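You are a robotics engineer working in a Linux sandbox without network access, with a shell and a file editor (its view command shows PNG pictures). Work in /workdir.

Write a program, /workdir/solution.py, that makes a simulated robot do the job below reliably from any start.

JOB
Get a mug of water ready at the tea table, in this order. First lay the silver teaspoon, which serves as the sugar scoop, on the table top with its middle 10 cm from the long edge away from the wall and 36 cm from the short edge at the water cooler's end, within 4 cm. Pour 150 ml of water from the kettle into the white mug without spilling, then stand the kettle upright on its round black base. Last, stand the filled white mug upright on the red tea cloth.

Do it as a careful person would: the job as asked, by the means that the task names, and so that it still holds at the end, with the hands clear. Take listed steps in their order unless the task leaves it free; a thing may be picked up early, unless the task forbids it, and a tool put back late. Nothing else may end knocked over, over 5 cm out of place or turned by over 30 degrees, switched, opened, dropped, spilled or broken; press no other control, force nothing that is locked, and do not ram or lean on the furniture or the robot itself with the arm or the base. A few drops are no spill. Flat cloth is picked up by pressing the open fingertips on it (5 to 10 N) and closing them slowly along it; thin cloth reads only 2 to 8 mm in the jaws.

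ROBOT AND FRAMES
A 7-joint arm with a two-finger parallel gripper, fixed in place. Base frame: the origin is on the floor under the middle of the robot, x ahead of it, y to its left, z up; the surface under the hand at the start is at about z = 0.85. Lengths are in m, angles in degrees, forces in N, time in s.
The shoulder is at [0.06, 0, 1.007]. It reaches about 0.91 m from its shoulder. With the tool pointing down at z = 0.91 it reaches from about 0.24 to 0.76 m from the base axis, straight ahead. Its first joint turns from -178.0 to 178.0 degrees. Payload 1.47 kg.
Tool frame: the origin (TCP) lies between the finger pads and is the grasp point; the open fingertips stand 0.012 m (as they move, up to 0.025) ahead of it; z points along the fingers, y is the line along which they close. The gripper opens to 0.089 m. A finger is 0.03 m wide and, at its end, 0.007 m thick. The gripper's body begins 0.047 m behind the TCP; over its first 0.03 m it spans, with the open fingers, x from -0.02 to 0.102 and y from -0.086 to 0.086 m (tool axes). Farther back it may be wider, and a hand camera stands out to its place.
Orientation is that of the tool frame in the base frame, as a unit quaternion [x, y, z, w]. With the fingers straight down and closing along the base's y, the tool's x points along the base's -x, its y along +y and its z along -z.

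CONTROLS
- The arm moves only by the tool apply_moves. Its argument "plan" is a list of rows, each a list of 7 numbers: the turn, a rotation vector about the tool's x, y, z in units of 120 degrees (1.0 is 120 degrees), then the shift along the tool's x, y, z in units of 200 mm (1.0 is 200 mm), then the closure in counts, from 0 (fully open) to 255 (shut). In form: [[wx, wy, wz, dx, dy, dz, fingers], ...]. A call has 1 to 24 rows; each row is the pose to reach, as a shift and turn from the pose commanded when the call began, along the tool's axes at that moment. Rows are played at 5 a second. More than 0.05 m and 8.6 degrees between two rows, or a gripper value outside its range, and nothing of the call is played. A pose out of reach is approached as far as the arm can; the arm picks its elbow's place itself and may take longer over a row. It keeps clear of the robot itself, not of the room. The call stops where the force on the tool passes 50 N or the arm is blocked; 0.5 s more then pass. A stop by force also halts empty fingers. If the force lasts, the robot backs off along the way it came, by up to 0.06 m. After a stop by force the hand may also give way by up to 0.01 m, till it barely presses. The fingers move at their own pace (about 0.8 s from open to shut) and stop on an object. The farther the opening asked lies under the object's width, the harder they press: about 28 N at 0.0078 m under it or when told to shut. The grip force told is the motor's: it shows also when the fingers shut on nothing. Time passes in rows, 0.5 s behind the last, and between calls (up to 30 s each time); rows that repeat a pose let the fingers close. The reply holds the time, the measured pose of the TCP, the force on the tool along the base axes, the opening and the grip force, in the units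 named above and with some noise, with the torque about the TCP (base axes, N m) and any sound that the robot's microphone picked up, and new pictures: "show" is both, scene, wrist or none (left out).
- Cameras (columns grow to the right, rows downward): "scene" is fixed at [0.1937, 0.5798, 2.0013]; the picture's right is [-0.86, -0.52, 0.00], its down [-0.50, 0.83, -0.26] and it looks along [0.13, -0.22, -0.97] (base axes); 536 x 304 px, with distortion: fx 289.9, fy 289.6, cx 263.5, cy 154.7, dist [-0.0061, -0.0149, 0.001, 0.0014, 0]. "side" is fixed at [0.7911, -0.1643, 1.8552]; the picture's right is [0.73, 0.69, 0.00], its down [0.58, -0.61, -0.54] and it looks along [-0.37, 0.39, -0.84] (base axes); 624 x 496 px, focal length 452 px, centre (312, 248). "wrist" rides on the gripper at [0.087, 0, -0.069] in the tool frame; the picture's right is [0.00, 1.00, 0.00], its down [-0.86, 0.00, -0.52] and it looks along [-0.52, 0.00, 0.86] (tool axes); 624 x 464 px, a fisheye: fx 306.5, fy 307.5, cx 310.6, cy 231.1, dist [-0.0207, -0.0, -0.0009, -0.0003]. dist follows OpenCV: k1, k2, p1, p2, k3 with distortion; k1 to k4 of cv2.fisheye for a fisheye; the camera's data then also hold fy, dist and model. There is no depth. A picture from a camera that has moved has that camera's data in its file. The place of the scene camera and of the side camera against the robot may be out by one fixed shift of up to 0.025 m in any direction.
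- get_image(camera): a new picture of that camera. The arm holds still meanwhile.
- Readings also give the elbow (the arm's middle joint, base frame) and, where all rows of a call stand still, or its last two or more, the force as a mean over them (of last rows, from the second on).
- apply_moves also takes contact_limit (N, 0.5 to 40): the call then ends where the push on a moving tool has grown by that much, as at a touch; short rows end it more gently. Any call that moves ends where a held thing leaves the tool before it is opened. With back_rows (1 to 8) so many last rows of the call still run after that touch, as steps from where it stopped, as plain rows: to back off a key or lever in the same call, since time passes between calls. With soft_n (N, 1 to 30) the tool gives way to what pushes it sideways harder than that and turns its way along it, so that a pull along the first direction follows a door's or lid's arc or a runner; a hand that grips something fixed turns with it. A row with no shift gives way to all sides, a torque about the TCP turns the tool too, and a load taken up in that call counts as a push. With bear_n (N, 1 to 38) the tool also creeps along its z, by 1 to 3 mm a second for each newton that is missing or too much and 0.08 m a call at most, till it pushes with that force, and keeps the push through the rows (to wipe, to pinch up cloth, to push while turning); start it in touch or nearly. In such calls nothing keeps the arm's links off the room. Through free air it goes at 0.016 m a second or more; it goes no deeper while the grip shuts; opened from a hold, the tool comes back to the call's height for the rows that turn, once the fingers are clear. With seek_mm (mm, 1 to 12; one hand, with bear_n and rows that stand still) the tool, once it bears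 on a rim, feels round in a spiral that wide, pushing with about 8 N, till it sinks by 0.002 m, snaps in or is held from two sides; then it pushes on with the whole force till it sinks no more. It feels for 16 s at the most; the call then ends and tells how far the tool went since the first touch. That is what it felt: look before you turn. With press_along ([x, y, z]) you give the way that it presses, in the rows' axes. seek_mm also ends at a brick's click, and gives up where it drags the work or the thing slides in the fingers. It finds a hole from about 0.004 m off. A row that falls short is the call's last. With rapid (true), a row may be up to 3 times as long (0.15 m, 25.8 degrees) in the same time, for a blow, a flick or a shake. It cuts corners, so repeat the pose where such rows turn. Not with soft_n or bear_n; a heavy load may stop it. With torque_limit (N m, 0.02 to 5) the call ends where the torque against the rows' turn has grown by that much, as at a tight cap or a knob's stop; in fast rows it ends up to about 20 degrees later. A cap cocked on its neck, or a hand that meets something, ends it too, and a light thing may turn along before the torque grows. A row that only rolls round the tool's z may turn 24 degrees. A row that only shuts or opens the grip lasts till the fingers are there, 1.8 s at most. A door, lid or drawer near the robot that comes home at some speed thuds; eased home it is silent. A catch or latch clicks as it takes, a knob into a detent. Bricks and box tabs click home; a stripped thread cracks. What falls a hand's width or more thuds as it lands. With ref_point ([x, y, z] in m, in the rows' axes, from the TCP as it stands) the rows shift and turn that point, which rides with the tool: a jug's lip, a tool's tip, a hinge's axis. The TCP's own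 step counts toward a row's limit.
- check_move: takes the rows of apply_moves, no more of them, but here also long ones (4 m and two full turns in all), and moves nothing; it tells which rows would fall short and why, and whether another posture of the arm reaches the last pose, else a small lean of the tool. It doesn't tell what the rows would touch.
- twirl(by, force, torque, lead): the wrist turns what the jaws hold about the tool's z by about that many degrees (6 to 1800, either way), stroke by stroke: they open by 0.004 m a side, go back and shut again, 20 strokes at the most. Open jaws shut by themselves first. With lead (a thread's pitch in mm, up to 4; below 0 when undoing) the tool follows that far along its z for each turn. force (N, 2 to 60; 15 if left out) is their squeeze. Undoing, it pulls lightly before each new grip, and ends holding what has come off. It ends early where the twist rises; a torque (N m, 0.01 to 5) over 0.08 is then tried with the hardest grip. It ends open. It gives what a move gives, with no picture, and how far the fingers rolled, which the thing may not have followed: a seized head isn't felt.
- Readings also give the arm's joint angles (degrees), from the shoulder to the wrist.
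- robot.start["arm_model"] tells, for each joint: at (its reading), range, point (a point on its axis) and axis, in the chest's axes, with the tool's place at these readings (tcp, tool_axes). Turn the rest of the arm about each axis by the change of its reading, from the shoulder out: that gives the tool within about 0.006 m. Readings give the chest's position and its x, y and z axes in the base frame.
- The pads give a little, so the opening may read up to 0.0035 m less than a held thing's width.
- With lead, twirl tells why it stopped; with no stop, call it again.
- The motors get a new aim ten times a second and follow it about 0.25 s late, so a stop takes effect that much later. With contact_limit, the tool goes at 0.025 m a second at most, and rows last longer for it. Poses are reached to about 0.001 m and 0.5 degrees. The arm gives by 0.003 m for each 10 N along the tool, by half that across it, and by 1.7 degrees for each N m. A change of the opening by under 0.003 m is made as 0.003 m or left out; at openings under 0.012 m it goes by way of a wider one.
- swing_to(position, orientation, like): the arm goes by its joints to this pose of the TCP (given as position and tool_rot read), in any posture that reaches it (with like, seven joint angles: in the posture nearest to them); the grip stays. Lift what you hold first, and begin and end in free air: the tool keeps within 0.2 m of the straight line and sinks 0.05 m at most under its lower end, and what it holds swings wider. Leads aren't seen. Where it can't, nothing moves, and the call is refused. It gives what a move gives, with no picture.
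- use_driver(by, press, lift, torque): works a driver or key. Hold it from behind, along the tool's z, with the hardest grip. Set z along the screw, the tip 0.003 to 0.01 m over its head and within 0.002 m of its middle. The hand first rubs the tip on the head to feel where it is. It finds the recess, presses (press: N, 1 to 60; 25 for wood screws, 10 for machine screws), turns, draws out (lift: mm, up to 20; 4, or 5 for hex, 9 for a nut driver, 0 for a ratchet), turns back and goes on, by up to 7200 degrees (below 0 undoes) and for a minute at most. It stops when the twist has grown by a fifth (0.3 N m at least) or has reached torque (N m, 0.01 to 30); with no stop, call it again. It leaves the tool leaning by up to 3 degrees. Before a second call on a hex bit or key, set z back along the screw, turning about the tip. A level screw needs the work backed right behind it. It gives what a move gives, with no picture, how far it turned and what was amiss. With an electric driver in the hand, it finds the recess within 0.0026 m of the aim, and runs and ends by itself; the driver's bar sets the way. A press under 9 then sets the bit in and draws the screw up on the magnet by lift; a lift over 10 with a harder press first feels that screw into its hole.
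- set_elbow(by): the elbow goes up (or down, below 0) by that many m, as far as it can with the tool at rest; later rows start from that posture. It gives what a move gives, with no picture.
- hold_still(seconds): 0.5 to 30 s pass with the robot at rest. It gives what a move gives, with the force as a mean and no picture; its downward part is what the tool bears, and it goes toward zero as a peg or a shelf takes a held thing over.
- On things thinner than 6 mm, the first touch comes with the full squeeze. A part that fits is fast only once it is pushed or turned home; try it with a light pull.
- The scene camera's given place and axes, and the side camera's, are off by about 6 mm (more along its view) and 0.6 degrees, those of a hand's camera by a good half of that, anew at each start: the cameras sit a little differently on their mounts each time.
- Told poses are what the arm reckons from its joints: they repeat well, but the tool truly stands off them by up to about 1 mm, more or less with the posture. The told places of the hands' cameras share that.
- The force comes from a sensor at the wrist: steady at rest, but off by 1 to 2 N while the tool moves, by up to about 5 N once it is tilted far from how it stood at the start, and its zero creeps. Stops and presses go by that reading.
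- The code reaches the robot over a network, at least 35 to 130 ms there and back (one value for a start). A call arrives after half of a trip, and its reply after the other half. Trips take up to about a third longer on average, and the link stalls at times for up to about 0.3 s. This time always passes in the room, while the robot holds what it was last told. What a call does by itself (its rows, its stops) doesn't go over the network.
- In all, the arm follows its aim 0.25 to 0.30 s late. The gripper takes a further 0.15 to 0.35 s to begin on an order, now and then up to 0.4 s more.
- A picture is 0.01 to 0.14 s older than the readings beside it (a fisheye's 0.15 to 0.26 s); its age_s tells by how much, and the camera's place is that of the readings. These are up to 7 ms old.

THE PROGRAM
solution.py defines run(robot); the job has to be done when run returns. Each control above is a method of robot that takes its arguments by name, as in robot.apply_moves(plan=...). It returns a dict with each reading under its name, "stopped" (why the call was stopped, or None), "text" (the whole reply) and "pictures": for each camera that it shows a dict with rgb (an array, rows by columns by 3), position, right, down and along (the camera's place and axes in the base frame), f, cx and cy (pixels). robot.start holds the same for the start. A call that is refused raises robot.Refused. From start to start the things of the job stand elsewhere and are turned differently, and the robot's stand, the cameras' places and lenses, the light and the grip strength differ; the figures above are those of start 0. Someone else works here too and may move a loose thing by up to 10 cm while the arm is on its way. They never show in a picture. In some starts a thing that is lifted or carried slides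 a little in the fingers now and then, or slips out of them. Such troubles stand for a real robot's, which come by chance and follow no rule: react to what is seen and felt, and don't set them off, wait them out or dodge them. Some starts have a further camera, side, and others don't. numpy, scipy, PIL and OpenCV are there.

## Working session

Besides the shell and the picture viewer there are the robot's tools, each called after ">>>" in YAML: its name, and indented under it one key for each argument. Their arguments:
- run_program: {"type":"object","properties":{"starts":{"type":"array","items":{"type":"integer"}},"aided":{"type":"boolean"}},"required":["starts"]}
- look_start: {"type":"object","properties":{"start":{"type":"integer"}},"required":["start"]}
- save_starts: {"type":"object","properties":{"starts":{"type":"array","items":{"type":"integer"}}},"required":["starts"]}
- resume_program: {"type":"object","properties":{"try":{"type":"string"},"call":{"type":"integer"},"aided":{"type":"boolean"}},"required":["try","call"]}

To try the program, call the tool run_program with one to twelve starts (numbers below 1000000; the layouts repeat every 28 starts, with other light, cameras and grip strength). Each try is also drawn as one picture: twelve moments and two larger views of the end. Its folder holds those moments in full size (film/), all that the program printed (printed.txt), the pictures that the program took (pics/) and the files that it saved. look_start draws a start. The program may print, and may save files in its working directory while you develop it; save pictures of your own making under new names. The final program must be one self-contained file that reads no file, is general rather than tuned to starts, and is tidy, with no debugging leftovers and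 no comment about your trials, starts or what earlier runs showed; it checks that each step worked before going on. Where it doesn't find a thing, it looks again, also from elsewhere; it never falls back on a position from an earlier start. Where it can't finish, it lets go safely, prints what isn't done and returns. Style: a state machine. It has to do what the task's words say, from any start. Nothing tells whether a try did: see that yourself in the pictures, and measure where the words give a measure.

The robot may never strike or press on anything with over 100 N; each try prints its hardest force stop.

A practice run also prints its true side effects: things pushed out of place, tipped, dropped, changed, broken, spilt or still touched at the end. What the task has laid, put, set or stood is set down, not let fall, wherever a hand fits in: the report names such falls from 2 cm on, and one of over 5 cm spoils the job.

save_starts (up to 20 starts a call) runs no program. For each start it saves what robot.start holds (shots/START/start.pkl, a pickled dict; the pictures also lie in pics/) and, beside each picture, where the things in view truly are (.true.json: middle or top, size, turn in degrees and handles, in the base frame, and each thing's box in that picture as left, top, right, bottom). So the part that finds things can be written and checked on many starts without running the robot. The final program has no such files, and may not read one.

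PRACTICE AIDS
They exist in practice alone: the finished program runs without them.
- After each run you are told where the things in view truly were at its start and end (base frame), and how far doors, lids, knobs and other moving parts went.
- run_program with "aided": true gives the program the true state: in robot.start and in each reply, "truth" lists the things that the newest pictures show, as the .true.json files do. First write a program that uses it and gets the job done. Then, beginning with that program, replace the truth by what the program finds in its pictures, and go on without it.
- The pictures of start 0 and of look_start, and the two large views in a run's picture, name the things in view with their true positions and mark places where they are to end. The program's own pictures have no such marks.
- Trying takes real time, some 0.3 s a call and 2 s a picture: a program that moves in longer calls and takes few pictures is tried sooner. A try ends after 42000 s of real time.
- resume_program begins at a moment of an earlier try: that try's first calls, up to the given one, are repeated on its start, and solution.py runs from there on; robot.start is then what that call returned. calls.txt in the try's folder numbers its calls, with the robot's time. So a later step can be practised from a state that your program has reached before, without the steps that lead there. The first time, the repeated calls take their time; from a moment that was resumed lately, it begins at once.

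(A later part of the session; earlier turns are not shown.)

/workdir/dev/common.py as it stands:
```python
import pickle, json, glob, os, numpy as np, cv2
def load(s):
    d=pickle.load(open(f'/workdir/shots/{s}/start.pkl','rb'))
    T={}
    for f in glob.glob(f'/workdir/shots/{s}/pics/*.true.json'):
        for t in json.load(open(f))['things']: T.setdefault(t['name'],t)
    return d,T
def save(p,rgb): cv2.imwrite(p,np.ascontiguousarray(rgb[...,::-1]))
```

View /workdir/dev/m_scene.png

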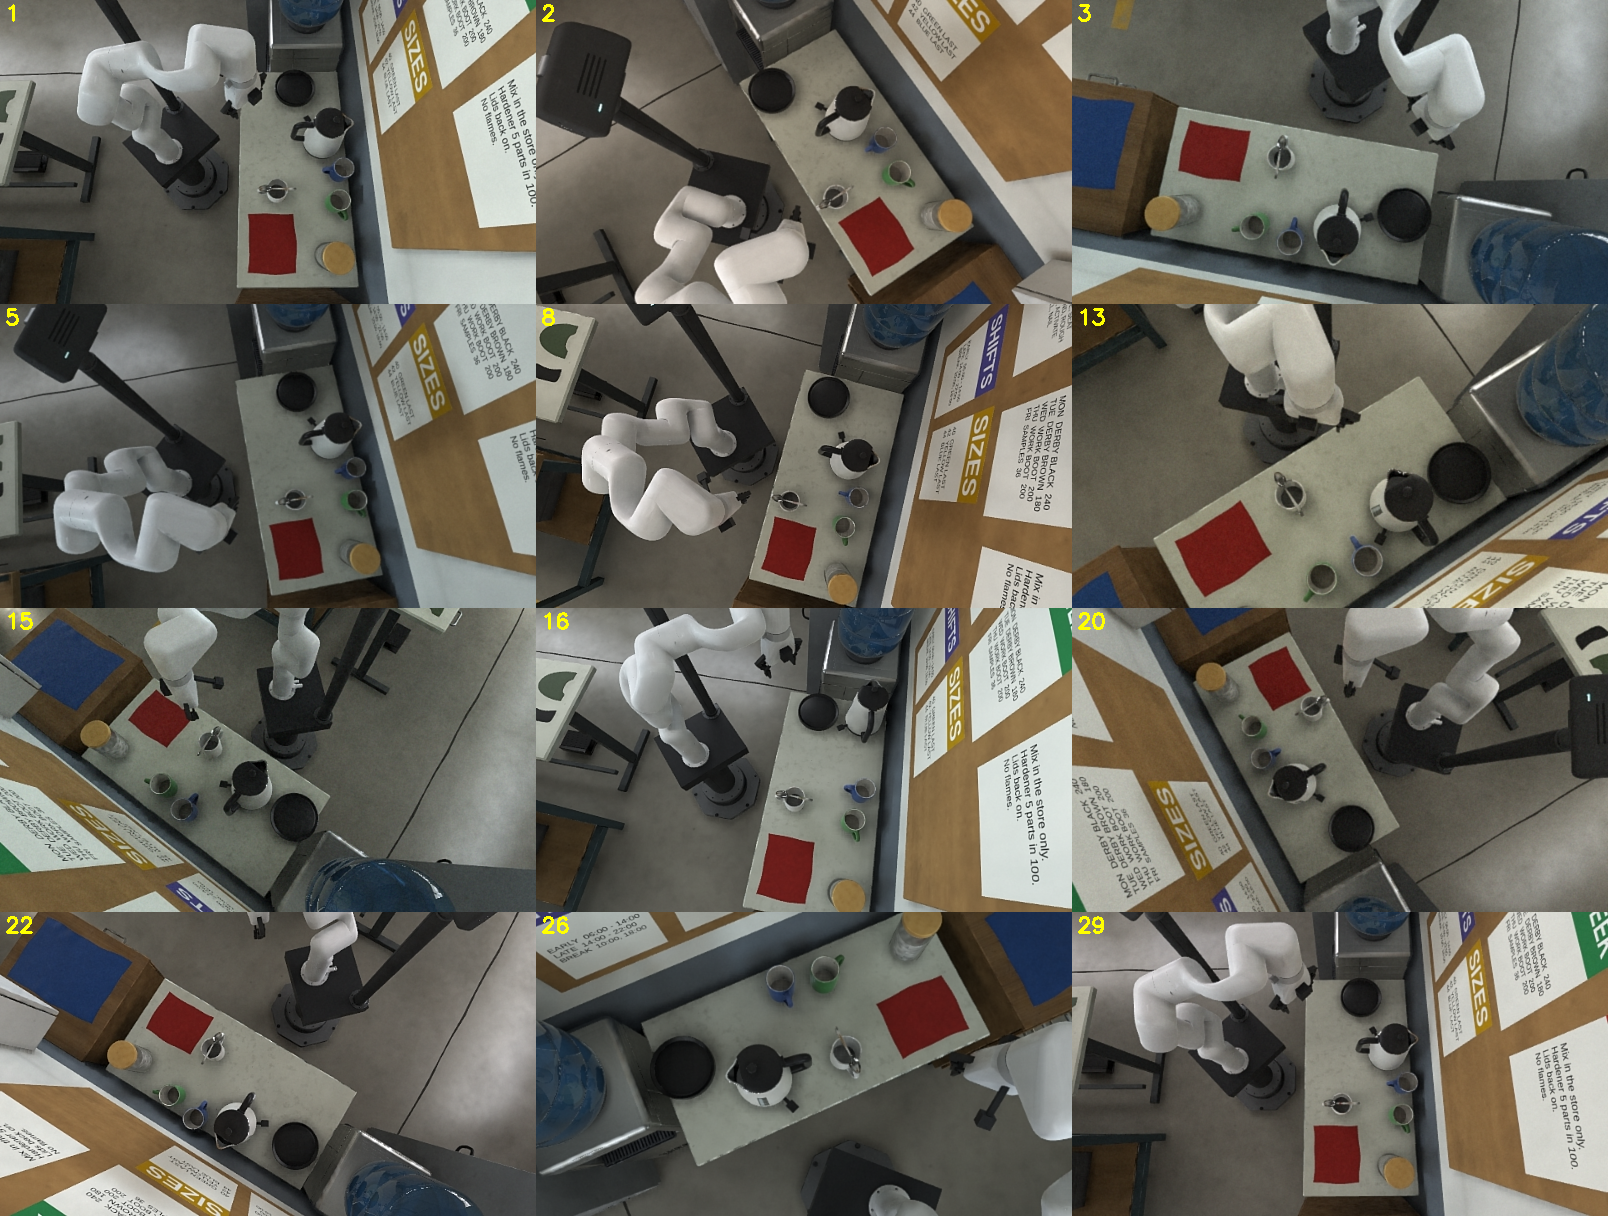

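View /workdir/dev/m_side.png

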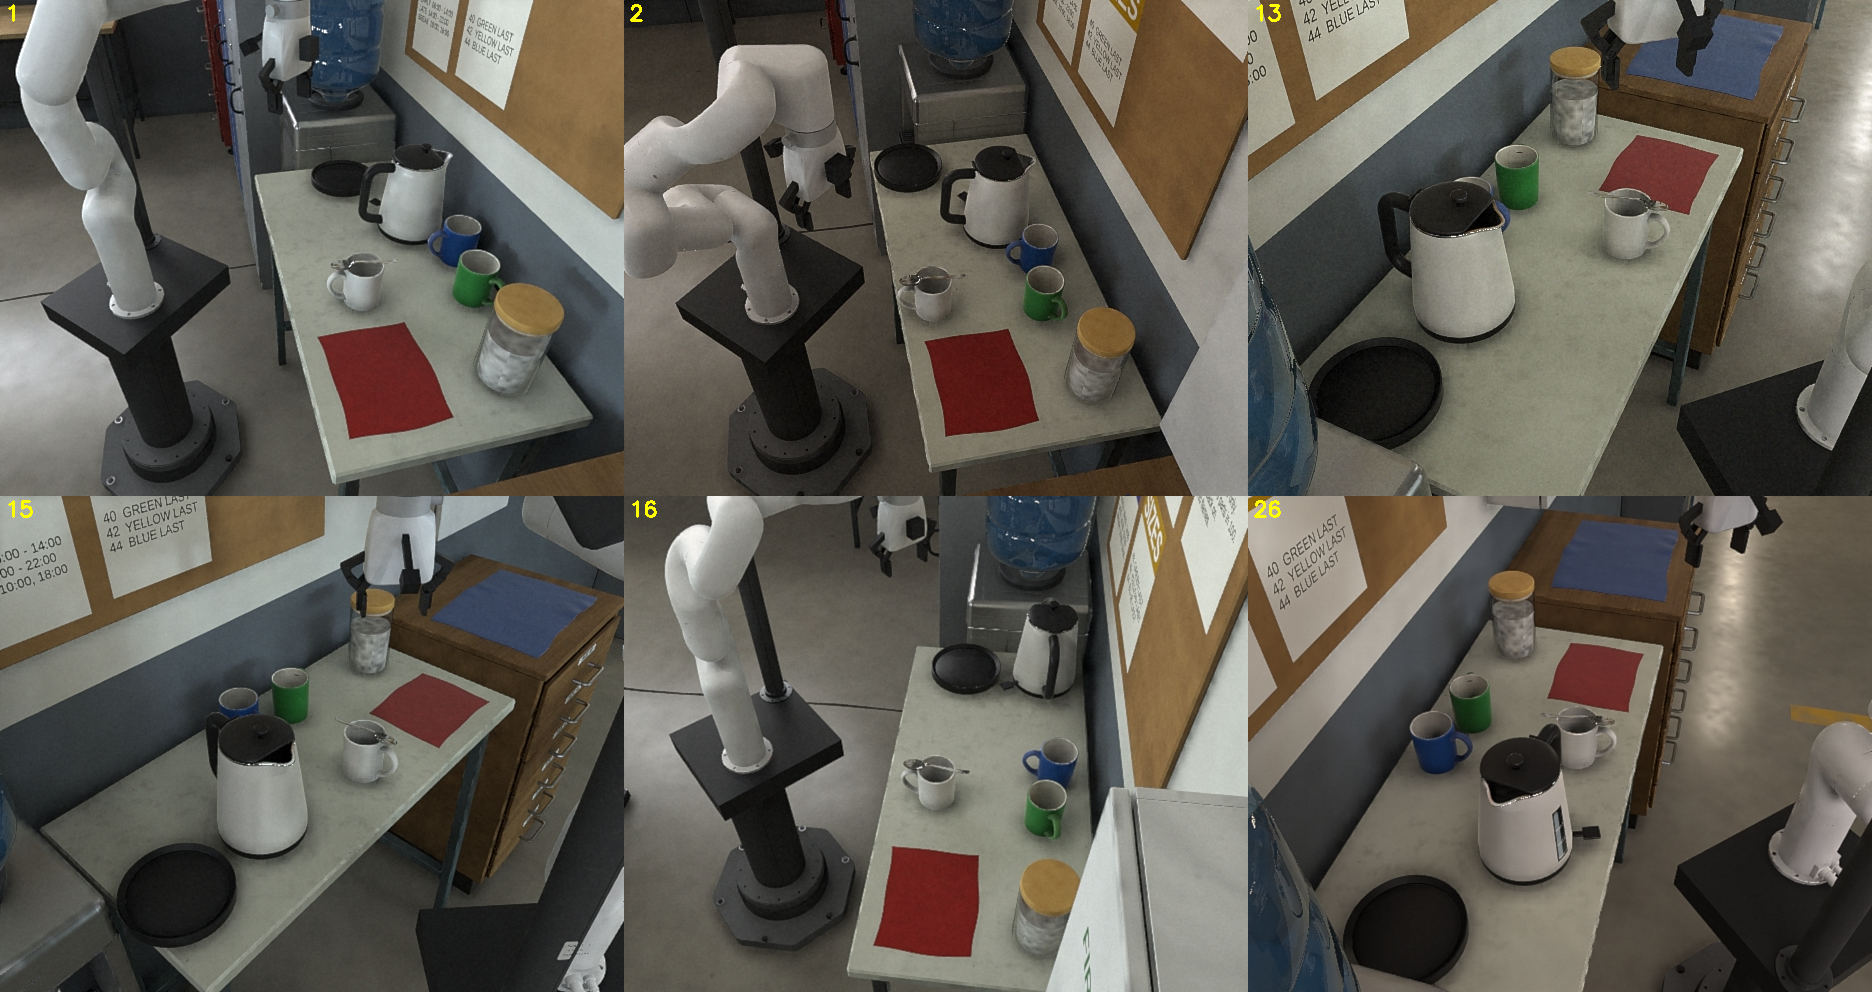

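View /workdir/dev/m_wrist.png

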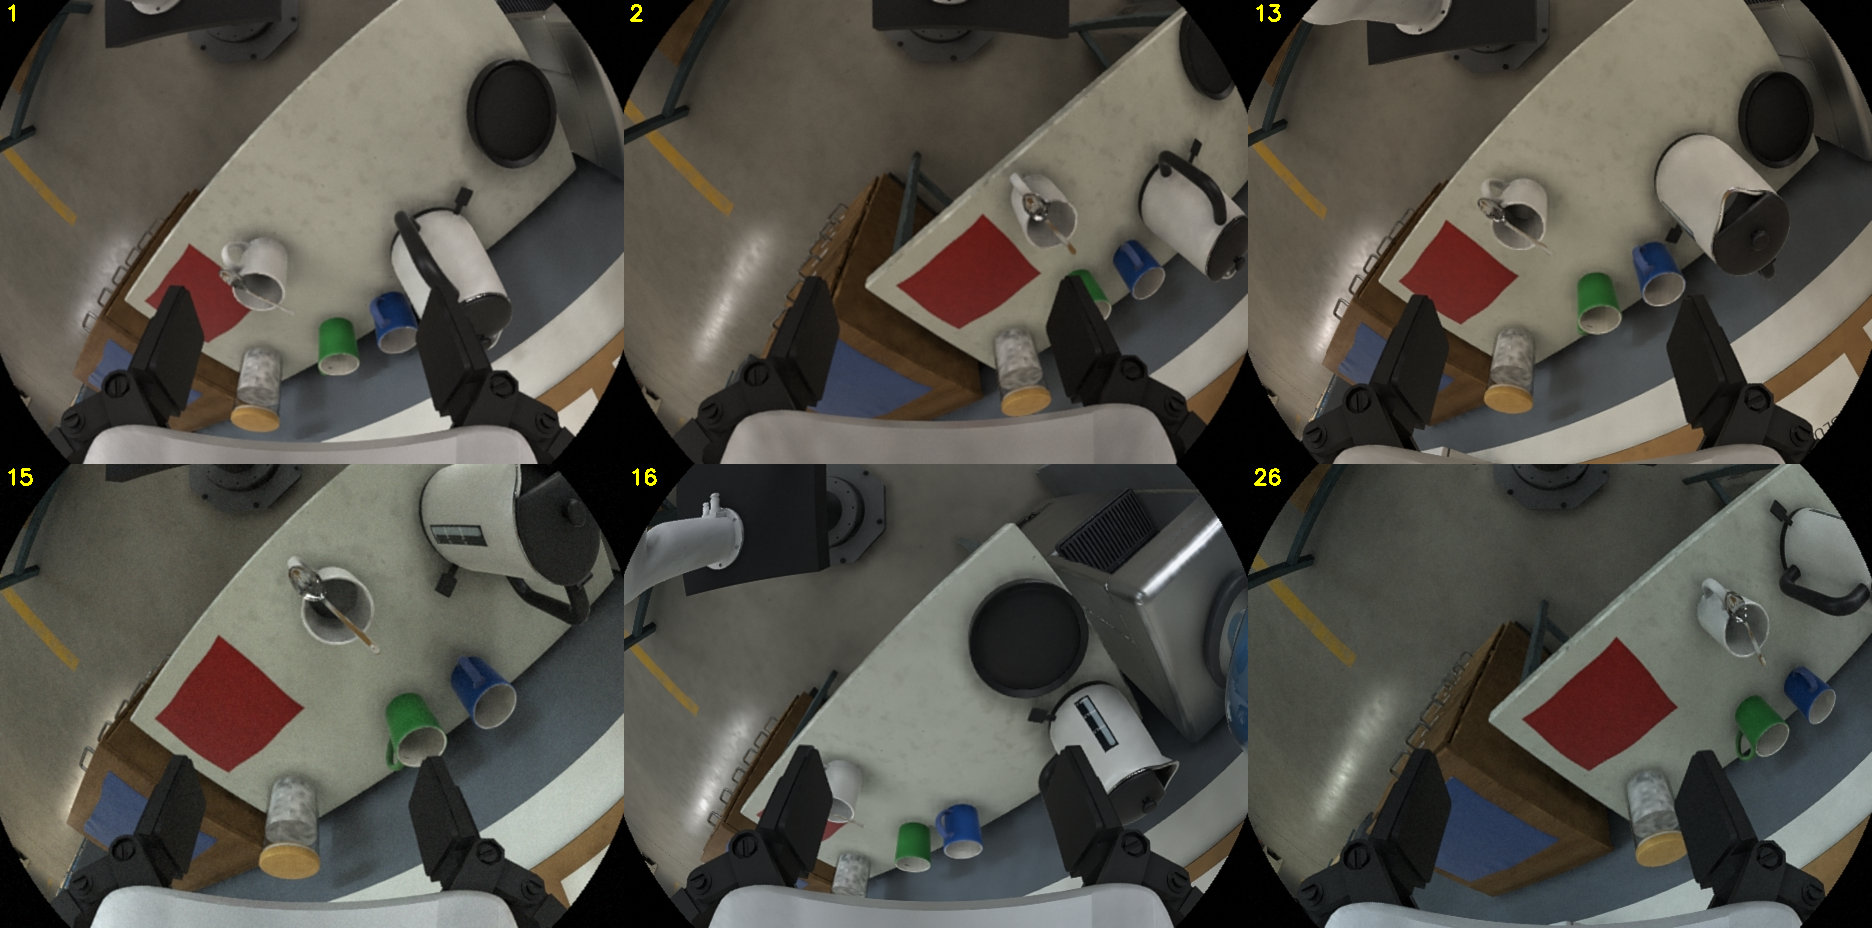

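```bash
cd /workdir/dev; cat > lib0.py <<'E'
import numpy as np, cv2, pickle, time
from scipy.spatial.transform import Rotation as Rot
UP=np.array([0,0,1.0])
def unit(v):
    v=np.asarray(v,float); return v/np.linalg.norm(v)
def flat(a): return np.array([np.cos(a),np.sin(a),0.0])
def frame(z,x):
    z=unit(z); x=unit(np.asarray(x,float)-np.dot(x,z)*z); return np.column_stack([x,np.cross(z,x),z])
def rot(v): return Rot.from_rotvec(v).as_matrix()
class Arm:
    def __init__(s,robot):
        s.r=robot; s.last=robot.start; s.p=np.array(s.last['position']); s.R=Rot.from_quat(s.last['tool_rot']).as_matrix(); s.g=0; s.log=[]
    def meas(s): return np.array(s.last['position']),Rot.from_quat(s.last['tool_rot']).as_matrix()
    def sync(s): s.p,s.R=s.meas()
    def play(s,poses,**kw):
        for i in range(0,len(poses),24):
            ch=poses[i:i+24]
            rows=[[*(Rot.from_matrix(s.R.T@R).as_rotvec(degrees=True)/120),*(s.R.T@(p-s.p)/0.2),int(s.g)] for p,R in ch]
            s.last=s.r.apply_moves(plan=[[float(x) for x in r] for r in rows],**kw)
            if s.last['stopped']:
                print('STOP',s.last['stopped']); s.sync(); return s.last
            s.p,s.R=ch[-1]
        return s.last
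    def line(s,p,R=None,step=0.03,turn=6,hold=0,**kw):
        p=np.asarray(p,float); R=s.R if R is None else R
        w=Rot.from_matrix(R@s.R.T).as_rotvec()
        n=int(max(1,np.ceil(np.linalg.norm(p-s.p)/step),np.ceil(np.degrees(np.linalg.norm(w))/turn)))
        return s.play([(s.p+(p-s.p)*k/n,rot(w*k/n)@s.R) for k in range(1,n+1)]+[(p,R)]*hold,**kw)
    def grip(s,g,n=5):
        s.g=g; return s.play([(s.p,s.R)]*n)
    def swing(s,p,R,like=None):
        kw={} if like is None else dict(like=[float(x) for x in like])
        s.last=s.r.swing_to(position=[float(x) for x in p],orientation=[float(x) for x in Rot.from_matrix(R).as_quat()],**kw); s.p=np.array(p,float); s.R=R; return s.last
    def pic(s,cam='wrist',tag=None):
        r=s.r.get_image(camera=cam); s.log.append((tag,cam,r)); return r
    def st(s,tag=''):
        l=s.last; p,R=s.meas()
        print(tag,'t',l['time'],'p',l['position'],'dp',np.round((p-s.p)*1000,1),'dR',np.round(Rot.from_matrix(R@s.R.T).as_rotvec(degrees=True),2),'F',l['contact_force'],'M',l['moment'],'op',l['opening'],l['gripper_force'],'q',l['joint angles'])
    def dump(s): pickle.dump(s.log,open('log.pkl','wb'))
def truth(r): return {t['name']:t for t in r['truth']}
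CAM=np.array([0.087,0,-0.069]); ALONG=unit([-0.517,0,0.856])
E
cat > e1.py <<'E'
def run(robot):
    a=Arm(robot); print(robot.start['truth']); print([m for m in dir(robot) if not m.startswith('_')])
    T=truth(robot.start)
    import os; print(os.getcwd(), os.listdir('.'))
    r=robot.hold_still(seconds=2); print(r['text']); print(r.keys())
    for i in range(4):
        a.last=robot.hold_still(seconds=3); a.st('still')
    def look(target,d,az,el,tag):
        # camera looks along direction az (deg), el below the horizon; camera above the fingers
        al=flat(np.radians(az))*np.cos(np.radians(el))-UP*np.sin(np.radians(el))
        zt=flat(np.radians(az))*np.cos(np.radians(el-31.1))-UP*np.sin(np.radians(el-31.1))
        y=np.cross(flat(np.radians(az)),UP)
        R=frame(zt,np.cross(y,zt))
        p=np.array(target)-d*al-R@CAM
        try:
            a.swing(p,R); a.st(tag); r=a.pic('wrist',tag)
        except robot.Refused as e: print(tag,'refused',e)
    k=np.array([0.436,0.528,0.95]); m=np.array([0.461,0.24,0.93])
    a.line([0.3,0.25,1.28]); a.st('up')
    look([0.48,0.36,0.85],0.55,45,90,'top')
    look(k,0.36,45,90,'ktop')
    look(k,0.36,90,65,'k90')
    look(k,0.36,135,60,'k135')
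    look(k,0.36,45,55,'k45')
    look(k,0.36,10,65,'k0')
    look([0.284,0.694,0.86],0.40,70,70,'base')
    look(m,0.3,45,90,'mtop')
    look(m,0.18,45,90,'mtop2')
    look(m,0.2,0,60,'m0')
    a.dump()
E
cat lib0.py e1.py > ../solution.py
```

```text
(no output)
```

>>> run_program:
  starts: [0]
  aided: true

```text
start 0: the program ran to its end; ended at 41 s after 25 calls; force stops 0; side effects: none; picture: runs/003_start0/film.png
truly, at the start (base frame, m): teaspoon middle [0.461, 0.24, 0.951], turned -135.0 degrees; tea table top top [0.498, 0.357, 0.85], turned -45.0 degrees; kettle middle [0.42, 0.512, 0.948], turned -135.0 degrees; mug middle [0.448, 0.227, 0.897], turned -135.0 degrees; kettle base middle [0.284, 0.694, 0.861], turned -130.0 degrees; tea cloth middle [0.646, 0.078, 0.851], its own corners [[0.502, 0.089, 0.851], [0.656, -0.063, 0.851], [0.784, 0.064, 0.851], [0.63, 0.216, 0.851]], 100% lying open; kettle lid middle [0.44, 0.531, 1.049], turned to -0.0 degrees (shut 0.0, open 82.0)
truly, at the end (base frame, m): teaspoon middle [0.461, 0.24, 0.951], turned -135.0 degrees; tea table top top [0.498, 0.357, 0.85], turned -45.0 degrees; kettle middle [0.42, 0.512, 0.948], turned -135.0 degrees; mug middle [0.448, 0.227, 0.897], turned -135.0 degrees; kettle base middle [0.284, 0.694, 0.861], turned -130.0 degrees; tea cloth middle [0.646, 0.078, 0.851], its own corners [[0.502, 0.089, 0.851], [0.656, -0.063, 0.851], [0.784, 0.064, 0.851], [0.63, 0.216, 0.851]], 100% lying open; kettle lid middle [0.44, 0.531, 1.049], turned to -0.0 degrees (shut 0.0, open 82.0); mug middle [0.571, 0.465, 0.897], turned -135.0 degrees; mug middle [0.669, 0.364, 0.897], turned -25.0 degrees; kettle switch middle [0.334, 0.563, 0.872],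 turned to -0.0 degrees (shut 0.0, open 14.0)
truly, parts that move: kettle lid turns from 0 (shut) to 82 (open) degrees: -0 at the start, -0 to -0 on the way, -0 at the end; kettle switch turns from 0 (shut) to 14 (open) degrees: -0 at the start, -0 to -0 on the way, -0 at the end
 M [0.02, 0.02, 0.0] op 0.0888 0.0 q [48.9, -15.5, 1.7, 88.7, 0.4, 106.8, -129.3]
still t 9.7 p [0.2822, 0.2752, 1.2295] dp [ 0.  -0.1  0. ] dR [ 0.   -0.   -0.11] F [0.1, -0.1, -0.1] M [0.01, 0.01, 0.0] op 0.0888 0.0 q [48.9, -15.5, 1.7, 88.7, 0.4, 106.8, -129.3]
still t 13.3 p [0.2822, 0.2752, 1.2295] dp [ 0.  -0.1  0. ] dR [ 0.   -0.   -0.11] F [0.1, 0.0, 0.0] M [-0.01, 0.01, 0.0] op 0.0888 0.0 q [48.9, -15.5, 1.7, 88.7, 0.4, 106.8, -129.3]
still t 16.9 p [0.2822, 0.2752, 1.2295] dp [ 0.  -0.1  0. ] dR [ 0.   -0.   -0.11] F [0.1, 0.0, 0.2] M [0.0, 0.02, 0.0] op 0.0888 0.0 q [48.9, -15.5, 1.7, 88.7, 0.4, 106.8, -129.3]
up t 17.9 p [0.3006, 0.2496, 1.2801] dp [ 0.6 -0.4  0.1] dR [0.23 0.   0.  ] F [0.2, 0.1, 0.0] M [-0.02, 0.03, 0.01] op 0.0888 0.1 q [47.3, -10.5, -1.0, 74.0, -0.2, 116.4, -133.7]
top t 21.2 p [0.4523, 0.3322, 1.296] dp [-0.2 -0.3  0. ] dR [ 0.03 -0.11 -0.24] F [-0.1, 0.1, 0.2] M [-0.03, 0.01, -0.01] op 0.0888 0.0 q [33.2, -8.1, 5.0, 83.0, 4.1, 74.0, -6.5]
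ktop t 23.3 p [0.4091, 0.4995, 1.2071] dp [ 0.6 -1.   1.1] dR [-0.09  0.19 -0.21] F [0.2, 0.2, 0.1] M [-0.05, 0.04, -0.01] op 0.0888 0.0 q [41.6, 5.6, 16.8, 83.0, -9.4, 61.8, 15.5]
k90 t 26.8 p [0.436, 0.3844, 1.1654] dp [ 0.  -0.2 -0.2] dR [-0.11  0.11 -0.21] F [0.1, 0.3, 0.0] M [-0.04, 0.02, 0.01] op 0.0888 0.0 q [60.7, -12.4, -26.6, 115.3, 52.0, 52.3, -81.4]
k135 refused it found no way there; nothing moved
k45 t 29.2 p [0.3093, 0.4017, 1.1376] dp [-0.4  0.   0.2] dR [ 0.17  0.2  -0.08] F [-0.2, 0.0, 0.0] M [-0.01, 0.02, -0.02] op 0.0888 0.1 q [22.6, -39.8, 43.8, 149.2, 51.0, -1.3, -21.3]
k0 t 32.2 p [0.2944, 0.5032, 1.1658] dp [-0.4  0.1  0.2] dR [-0.16  0.08 -0.2 ] F [0.0, 0.2, 0.1] M [-0.03, 0.04, -0.04] op 0.0888 0.1 q [58.3, -1.5, 24.5, 103.6, -57.4, 69.1, 90.7]
base t 34.6 p [0.2369, 0.5643, 1.1249] dp [ 0.  -0.3  0.1] dR [-0.14 -0.   -0.15] F [0.1, 0.2, 0.1] M [-0.05, 0.03, 0.0] op 0.0888 0.0 q [84.2, -8.2, -11.8, 124.2, -14.2, 13.2, 14.1]
mtop t 36.4 p [0.4335, 0.2121, 1.1262] dp [-0.  -0.4  0.2] dR [0.16 0.11 0.36] F [0.0, 0.3, 0.6] M [-0.08, 0.04, -0.01] op 0.0888 0.0 q [57.9, -35.7, -24.9, 131.5, -10.3, 50.9, -7.7]
mtop2 t 37.7 p [0.4333, 0.2126, 1.0052] dp [-0.2  0.1 -0.8] dR [0.   0.08 0.06] F [0.0, 0.1, 0.2] M [-0.03, 0.03, -0.01] op 0.0888 0.1 q [37.7, -28.6, -10.4, 149.0, 8.5, 29.7, -24.1]
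m0 t 41.1 p [0.3796, 0.24, 0.9935] dp [ 0.2  0.  -0.2] dR [ 0.06  0.17 -0.1 ] F [0.1, 0.2, 0.4] M [-0.03, 0.08, -0.05] op 0.0888 0.1 q [14.8, -40.8, 34.1, 161.0, -65.7, 23.8, 105.8]
```

```bash
cd /workdir; ls runs/003_start0 runs/003_start0/*/; head -c 3500 runs/003_start0/printed.txt | tail -c 2200; cat runs/003_start0/calls.txt | head -8
cat > dev/sheet.py <<'E'
import sys,glob,cv2,numpy as np
def sheet(files,cols,sc,out,crop=None):
    ims=[]
    for f in files:
        im=cv2.imread(f)
        if crop: im=im[crop[1]:crop[3],crop[0]:crop[2]]
        im=cv2.resize(im,None,fx=sc,fy=sc,interpolation=cv2.INTER_CUBIC if sc>1 else cv2.INTER_AREA)
        cv2.putText(im,f.split('/')[-1][:-4],(3,14),0,0.5,(0,255,255),1); ims.append(im)
    H=max(i.shape[0] for i in ims);W=max(i.shape[1] for i in ims)
    rows=(len(ims)+cols-1)//cols
    M=np.zeros((H*rows,W*cols,3),np.uint8)
    for k,i in enumerate(ims): M[k//cols*H:k//cols*H+i.shape[0],k%cols*W:k%cols*W+i.shape[1]]=i
    cv2.imwrite(out,M)
if __name__=='__main__':
    sheet(sys.argv[3:],int(sys.argv[1]),float(sys.argv[2]),'/workdir/dev/sheet.png')
E
python3 dev/sheet.py 3 1 runs/003_start0/pics/*wrist.png
```

```text
runs/003_start0:
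calls.txt
film
film.png
log.pkl
pics
printed.txt
solution.py

runs/003_start0/film/:
00_0s.png
01_6s.png
02_6s.png
03_13s.png
04_21s.png
05_21s.png
06_27s.png
07_27s.png
08_32s.png
09_38s.png
10_38s.png
11_41s.png

runs/003_start0/pics/:
000_scene.json
000_scene.png
000_side.json
000_side.png
000_wrist.json
000_wrist.png
011_wrist.json
011_wrist.png
013_wrist.json
013_wrist.png
016_wrist.json
016_wrist.png
019_wrist.json
019_wrist.png
022_wrist.json
022_wrist.png
024_wrist.json
024_wrist.png
026_wrist.json
026_wrist.png
029_wrist.json
029_wrist.png
031_wrist.json
031_wrist.png
ns/003_start0 ['.link', 'solution.py', 'printed.txt', 'pics']
time: 2.6
position: [0.2822, 0.2752, 1.2295]
tool_rot: [0.001, 1.0, -0.001, 0.0]
contact_force: [0.0, -0.1, -0.1]
mean force: [0.03, -0.01, -0.01]
moment: [0.01, 0.0, 0.0]
opening: 0.0888
gripper_force: 0.0
joint angles: [48.9, -15.5, 1.7, 88.7, 0.4, 106.8, -129.3]
elbow: [0.0412, -0.02, 1.303]
chest position: [-0.0001, 0.0, 1.0069]
chest axes: [[1.0, 0.0, 0.0], [0.0, 1.0, 0.0], [0.0, 0.0, 1.0]]
dict_keys(['stopped', 'text', 'time', 'position', 'tool_rot', 'contact_force', 'mean force', 'moment', 'opening', 'gripper_force', 'joint angles', 'elbow', 'chest position', 'chest axes', 'truth', 'pictures'])
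still t 6.1 p [0.2822, 0.2752, 1.2295] dp [ 0.  -0.1  0. ] dR [ 0.   -0.   -0.11] F [0.2, -0.1, -0.1] M [0.02, 0.02, 0.0] op 0.0888 0.0 q [48.9, -15.5, 1.7, 88.7, 0.4, 106.8, -129.3]
still t 9.7 p [0.2822, 0.2752, 1.2295] dp [ 0.  -0.1  0. ] dR [ 0.   -0.   -0.11] F [0.1, -0.1, -0.1] M [0.01, 0.01, 0.0] op 0.0888 0.0 q [48.9, -15.5, 1.7, 88.7, 0.4, 106.8, -129.3]
still t 13.3 p [0.2822, 0.2752, 1.2295] dp [ 0.  -0.1  0. ] dR [ 0.   -0.   -0.11] F [0.1, 0.0, 0.0] M [-0.01, 0.01, 0.0] op 0.0888 0.0 q [48.9, -15.5, 1.7, 88.7, 0.4, 106.8, -129.3]
still t 16.9 p [0.2822, 0.2752, 1.2295] dp [ 0.  -0.1  0. ] dR [ 0.   -0.   -0.11] F [0.1, 0.0, 0.2] M [0.0, 0.02, 0.0] op 0.0888 0.0 q [48.9, -15.5, 1.7, 88.7, 0.4, 106.8, -129.3]
up t 17.9 p [0.3006, 0.2496, 1.2801] dp [ 0.6 -0.4  0.1] dR [0.23 0.   0.  ] F [0.2, 0.1, 0.0] M [-0.02, 0.03, 0.01] op 0.0888 0.1 q [47.3, -10.5, -1.0, 74.0, -0.2, 116.4, -133.7]
top t 21.2 p [0.4523, 0.3322, 1.296] dp [-0.2 -0.3  0. ] dR [ 0.03 -0.11 -0.24] F [-0.1, 0.1, 0.2] M [-0.03, 0.01, -0.01] op 0.0888 0.0 q [33.2, -8.1, 5.0, 83.0, 4.1, 74.0, -6.5]
ktop t 23.3 p [0.4091, 0.4995, 1.2071] dp [ 0.6 -1.   1.1] dR [-0.09  0.19 -0.21] F [0.2, 0.2, 0.1] M [-0.05, 0.04, -0.01] op 0.0888 0.0 q [41.6, 5.6, 16.8, 83.0, -9.4, 61.8, 15.5]
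k90 t 26.8 p [0.436, 0.3844, 1.1654] dp [ 0.  -0.2 -0.2] dR [-0.11  0.11 -0.21] F [0.1, 0.3, 0.0] M [-0.04, 0.02, 0.01] op 0.0888 0.0 q [60.7, -12.4, -26.6, 115.3, 52.0, 52.3, -81.4]
k135 refused it found no way there; nothing moved
k45 t 29.2 p [0.3093, 0.401 2.6 s hold_still
2 6.1 s hold_still
3 9.7 s hold_still
4 13.3 s hold_still
5 16.9 s hold_still
6 17.9 s apply_moves
7 21.2 s swing_to
8 21.2 s get_image
```

View /workdir/dev/sheet.png

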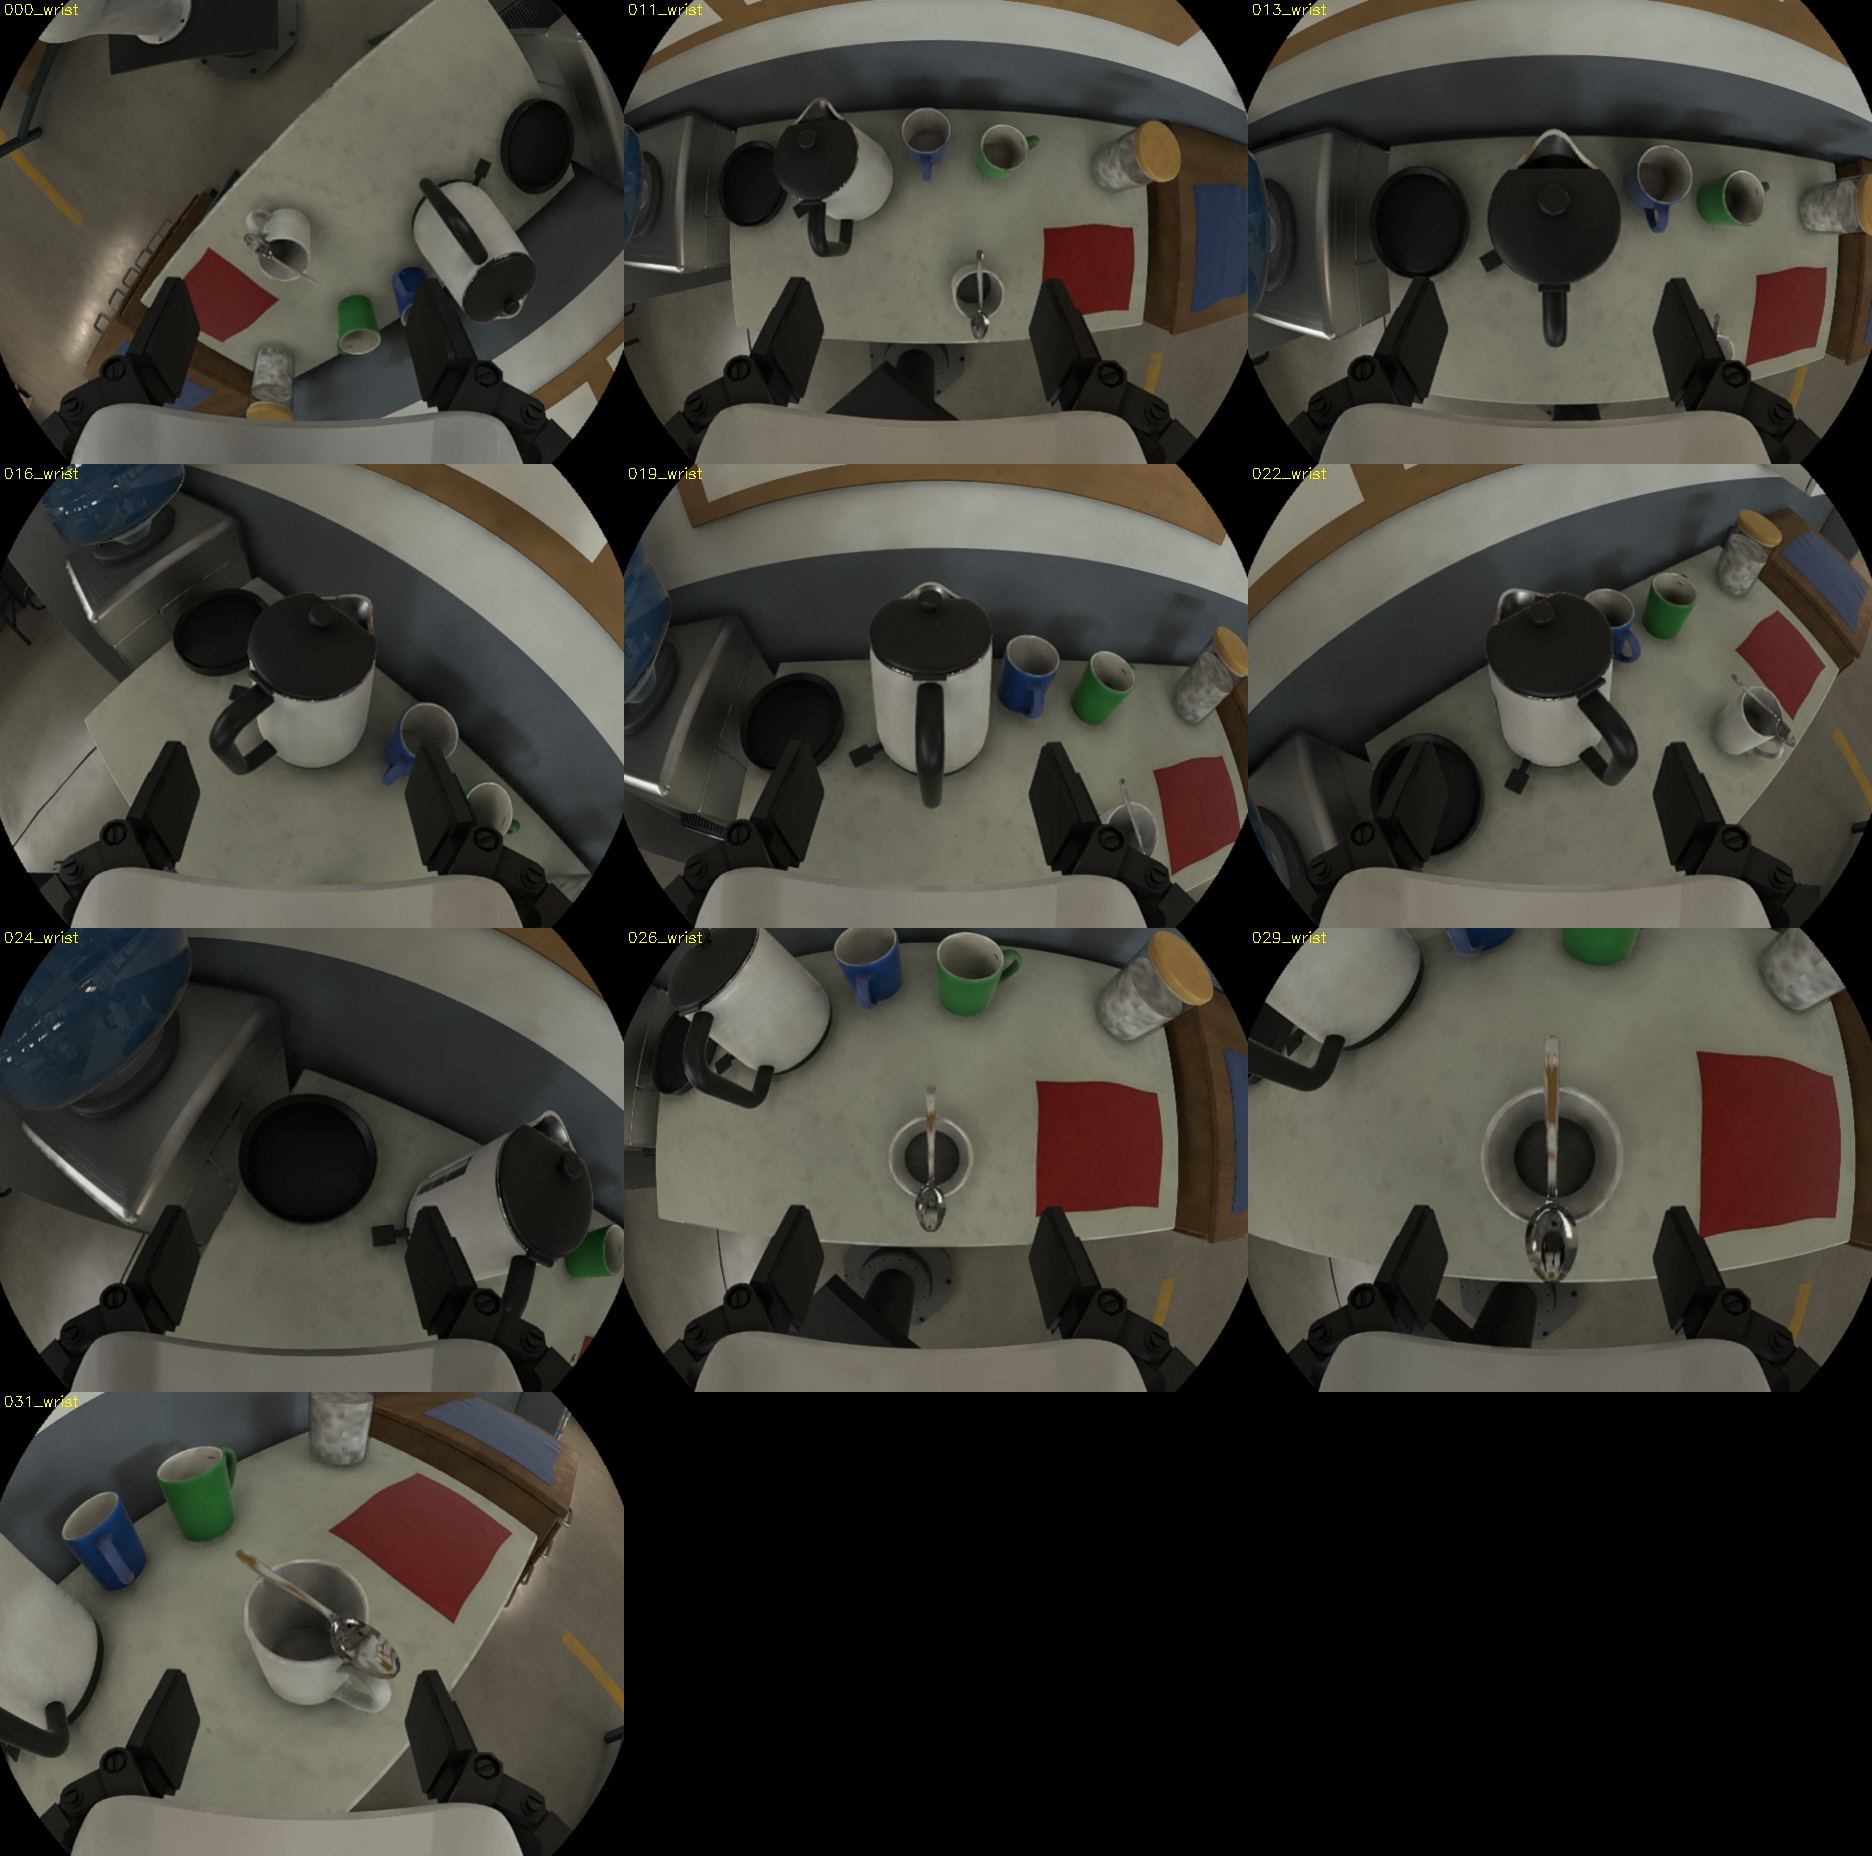

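```bash
cd /workdir/dev; cat > cam.py <<'E'
import numpy as np, cv2
class Cam:
    def __init__(s,pic):
        s.rgb=np.asarray(pic['rgb']); s.p=np.array(pic['position'],float)
        M=np.column_stack([pic['right'],pic['down'],pic['along']]); U,_,V=np.linalg.svd(M); s.R=U@V
        s.f=np.array([pic['f'],pic.get('fy',pic['f'])]); s.c=np.array([pic['cx'],pic['cy']]); s.model=pic.get('model'); s.k=pic.get('dist')
    def project(s,P):
        q=(np.asarray(P,float)-s.p)@s.R
        if s.model=='fisheye':
            r=np.hypot(q[...,0],q[...,1])+1e-12; t=np.arctan2(r,q[...,2]); k=s.k; t2=t*t
            xy=q[...,:2]*(t*(1+t2*(k[0]+t2*(k[1]+t2*(k[2]+t2*k[3]))))/r)[...,None]
        else:
            xy=q[...,:2]/np.maximum(q[...,2:],1e-6)
            if s.k is not None:
                k=s.k; x,y=xy[...,0],xy[...,1]; r2=np.minimum(x*x+y*y,2); g=1+r2*(k[0]+r2*(k[1]+r2*k[4]))
                xy=np.stack([x*g+2*k[2]*x*y+k[3]*(r2+2*x*x),y*g+k[2]*(r2+2*y*y)+2*k[3]*x*y],-1)
        return xy*s.f+s.c
    def ray(s,uv):
        xy=(np.asarray(uv,float)-s.c)/s.f
        if s.model=='fisheye':
            d=np.linalg.norm(xy,axis=-1)+1e-12; t=d.copy(); k=s.k
            for _ in range(6): t2=t*t; t=d/(1+t2*(k[0]+t2*(k[1]+t2*(k[2]+t2*k[3]))))
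            q=np.concatenate([xy*(np.sin(t)/d)[...,None],np.cos(t)[...,None]],-1)
        else:
            q=np.concatenate([xy,np.ones(xy.shape[:-1]+(1,))],-1); q/=np.linalg.norm(q,axis=-1,keepdims=True)
        return q@s.R.T
    def plane(s,o,ex,ey,x0,x1,y0,y1,res,grid=0.01,gain=1.5):
        xs=np.arange(x0,x1,res); ys=np.arange(y1,y0,-res)
        P=np.array(o)+xs[None,:,None]*np.array(ex)+ys[:,None,None]*np.array(ey)
        uv=s.project(P).astype(np.float32)
        im=cv2.remap(s.rgb,uv[...,0],uv[...,1],cv2.INTER_CUBIC)
        im=(255*(im/255.)**(1/gain)).astype(np.uint8)
        if grid:
            for x in np.arange(np.ceil(x0/grid),x1/grid):
                for y in np.arange(np.ceil(y0/grid),y1/grid):
                    c=(int(round((x*grid-x0)/res)),int(round((y1-y*grid)/res)))
                    big=x%5==0 and y%5==0
                    cv2.circle(im,c,2 if big else 0,(255,0,0) if big else (0,255,255),-1)
                    if big and (x==0 or y==0): cv2.putText(im,'%d'%round((x+y)*grid*1000),(c[0]+3,c[1]-3),0,0.35,(255,255,0),1)
        return im
E
cat > v1.py <<'E'
from common import *; from cam import *
L=pickle.load(open('../runs/003_start0/log.pkl','rb'))
C={t:Cam(r['pictures'][c]) for t,c,r in L}
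print(L[0][2].keys(), {k:v for k,v in L[0][2]['pictures']['wrist'].items() if k!='rgb'})
for t in L[1][2]['truth']: print(t)
h=np.array([-1,-1,0])/2**.5; n=np.array([1,-1,0])/2**.5; Z=np.array([0,0,1.])
k=np.array([0.44,0.531,0.85])
ims=[C[t].plane(k,h,Z,-0.1,0.16,-0.02,0.24,0.0005) for t in ['k90','k0','base']]
ims2=[C['ktop'].plane(k+[0,0,z],h,n,-0.1,0.16,-0.13,0.13,0.0005) for z in [0.196,0.15,0.022]]
save('sheet.png',np.vstack([np.hstack(ims),np.hstack(ims2)]))
E
python3 v1.py
```

```text
dict_keys(['stopped', 'text', 'taken', 'truth', 'pictures']) {'position': array([0.4797, 0.3599, 1.4006]), 'right': array([ 7.043e-01, -7.099e-01, -7.000e-04]), 'down': array([-0.7099, -0.7043, -0.0025]), 'along': array([ 0.0013,  0.0023, -1.    ]), 'f': 306.5, 'cx': 310.6, 'cy': 231.1, 'fy': 307.5, 'dist': array([-0.0207, -0.    , -0.0009, -0.0003]), 'model': 'fisheye', 'age_s': 0.191}
{'name': 'teaspoon', 'centre': [0.461, 0.24, 0.951], 'size': [0.14, 0.029, 0.014], 'yaw': -135.0, 'tilt': 3, 'foot_top_z': [0.942, 0.96], 'handles': [[0.474, 0.254, 0.95]]}
{'name': 'tea table top', 'top': [0.498, 0.357, 0.85], 'size': [0.86, 0.39], 'yaw': -45.0}
{'name': 'kettle', 'centre': [0.42, 0.512, 0.948], 'size': [0.219, 0.156, 0.196], 'yaw': -135.0, 'tilt': 0, 'foot_top_z': [0.85, 1.046], 'handles': [[0.353, 0.446, 0.963]]}
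{'name': 'mug', 'centre': [0.448, 0.227, 0.897], 'size': [0.116, 0.078, 0.095], 'yaw': -135.0, 'tilt': 0, 'foot_top_z': [0.85, 0.945], 'handles': [[0.41, 0.189, 0.905]]}
{'name': 'kettle base', 'centre': [0.284, 0.694, 0.861], 'size': [0.179, 0.179, 0.023], 'yaw': -130.0, 'tilt': 0, 'foot_top_z': [0.85, 0.873]}
{'name': 'tea cloth', 'centre': [0.646, 0.078, 0.851], 'corners': [[0.656, -0.063, 0.851], [0.784, 0.064, 0.851], [0.63, 0.216, 0.851], [0.502, 0.089, 0.851]], 'top_z': 0.851, 'own_corners': [[0.502, 0.089, 0.851], [0.656, -0.063, 0.851], [0.784, 0.064, 0.851], [0.63, 0.216, 0.851]], 'lies_open': 1.0}
{'name': 'kettle lid', 'centre': [0.44, 0.531, 1.049], 'handles': [[0.451, 0.543, 1.072]], 'moves': 'turns', 'axis': [0.71, -0.71, 0.0], 'pivot': [0.398, 0.49, 1.049], 'now': -0.0, 'shut_open': [0.0, 82.0]}
{'name': 'kettle switch', 'centre': [0.334, 0.563, 0.872], 'handles': [[0.329, 0.564, 0.876]], 'moves': 'turns', 'axis': [-0.26, -0.97, 0.0], 'pivot': [0.372, 0.553, 0.872], 'now': -0.0, 'shut_open': [0.0, 14.0]}
{'name': 'mug', 'centre': [0.571, 0.465, 0.897], 'size': [0.116, 0.078, 0.095], 'yaw': -135.0, 'tilt': 0, 'foot_top_z': [0.85, 0.945], 'handles': [[0.533, 0.427, 0.905]]}
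{'name': 'mug', 'centre': [0.669, 0.364, 0.897], 'size': [0.116, 0.078, 0.095], 'yaw': -25.0, 'tilt': 0, 'foot_top_z': [0.85, 0.945], 'handles': [[0.717, 0.341, 0.905]]}
```

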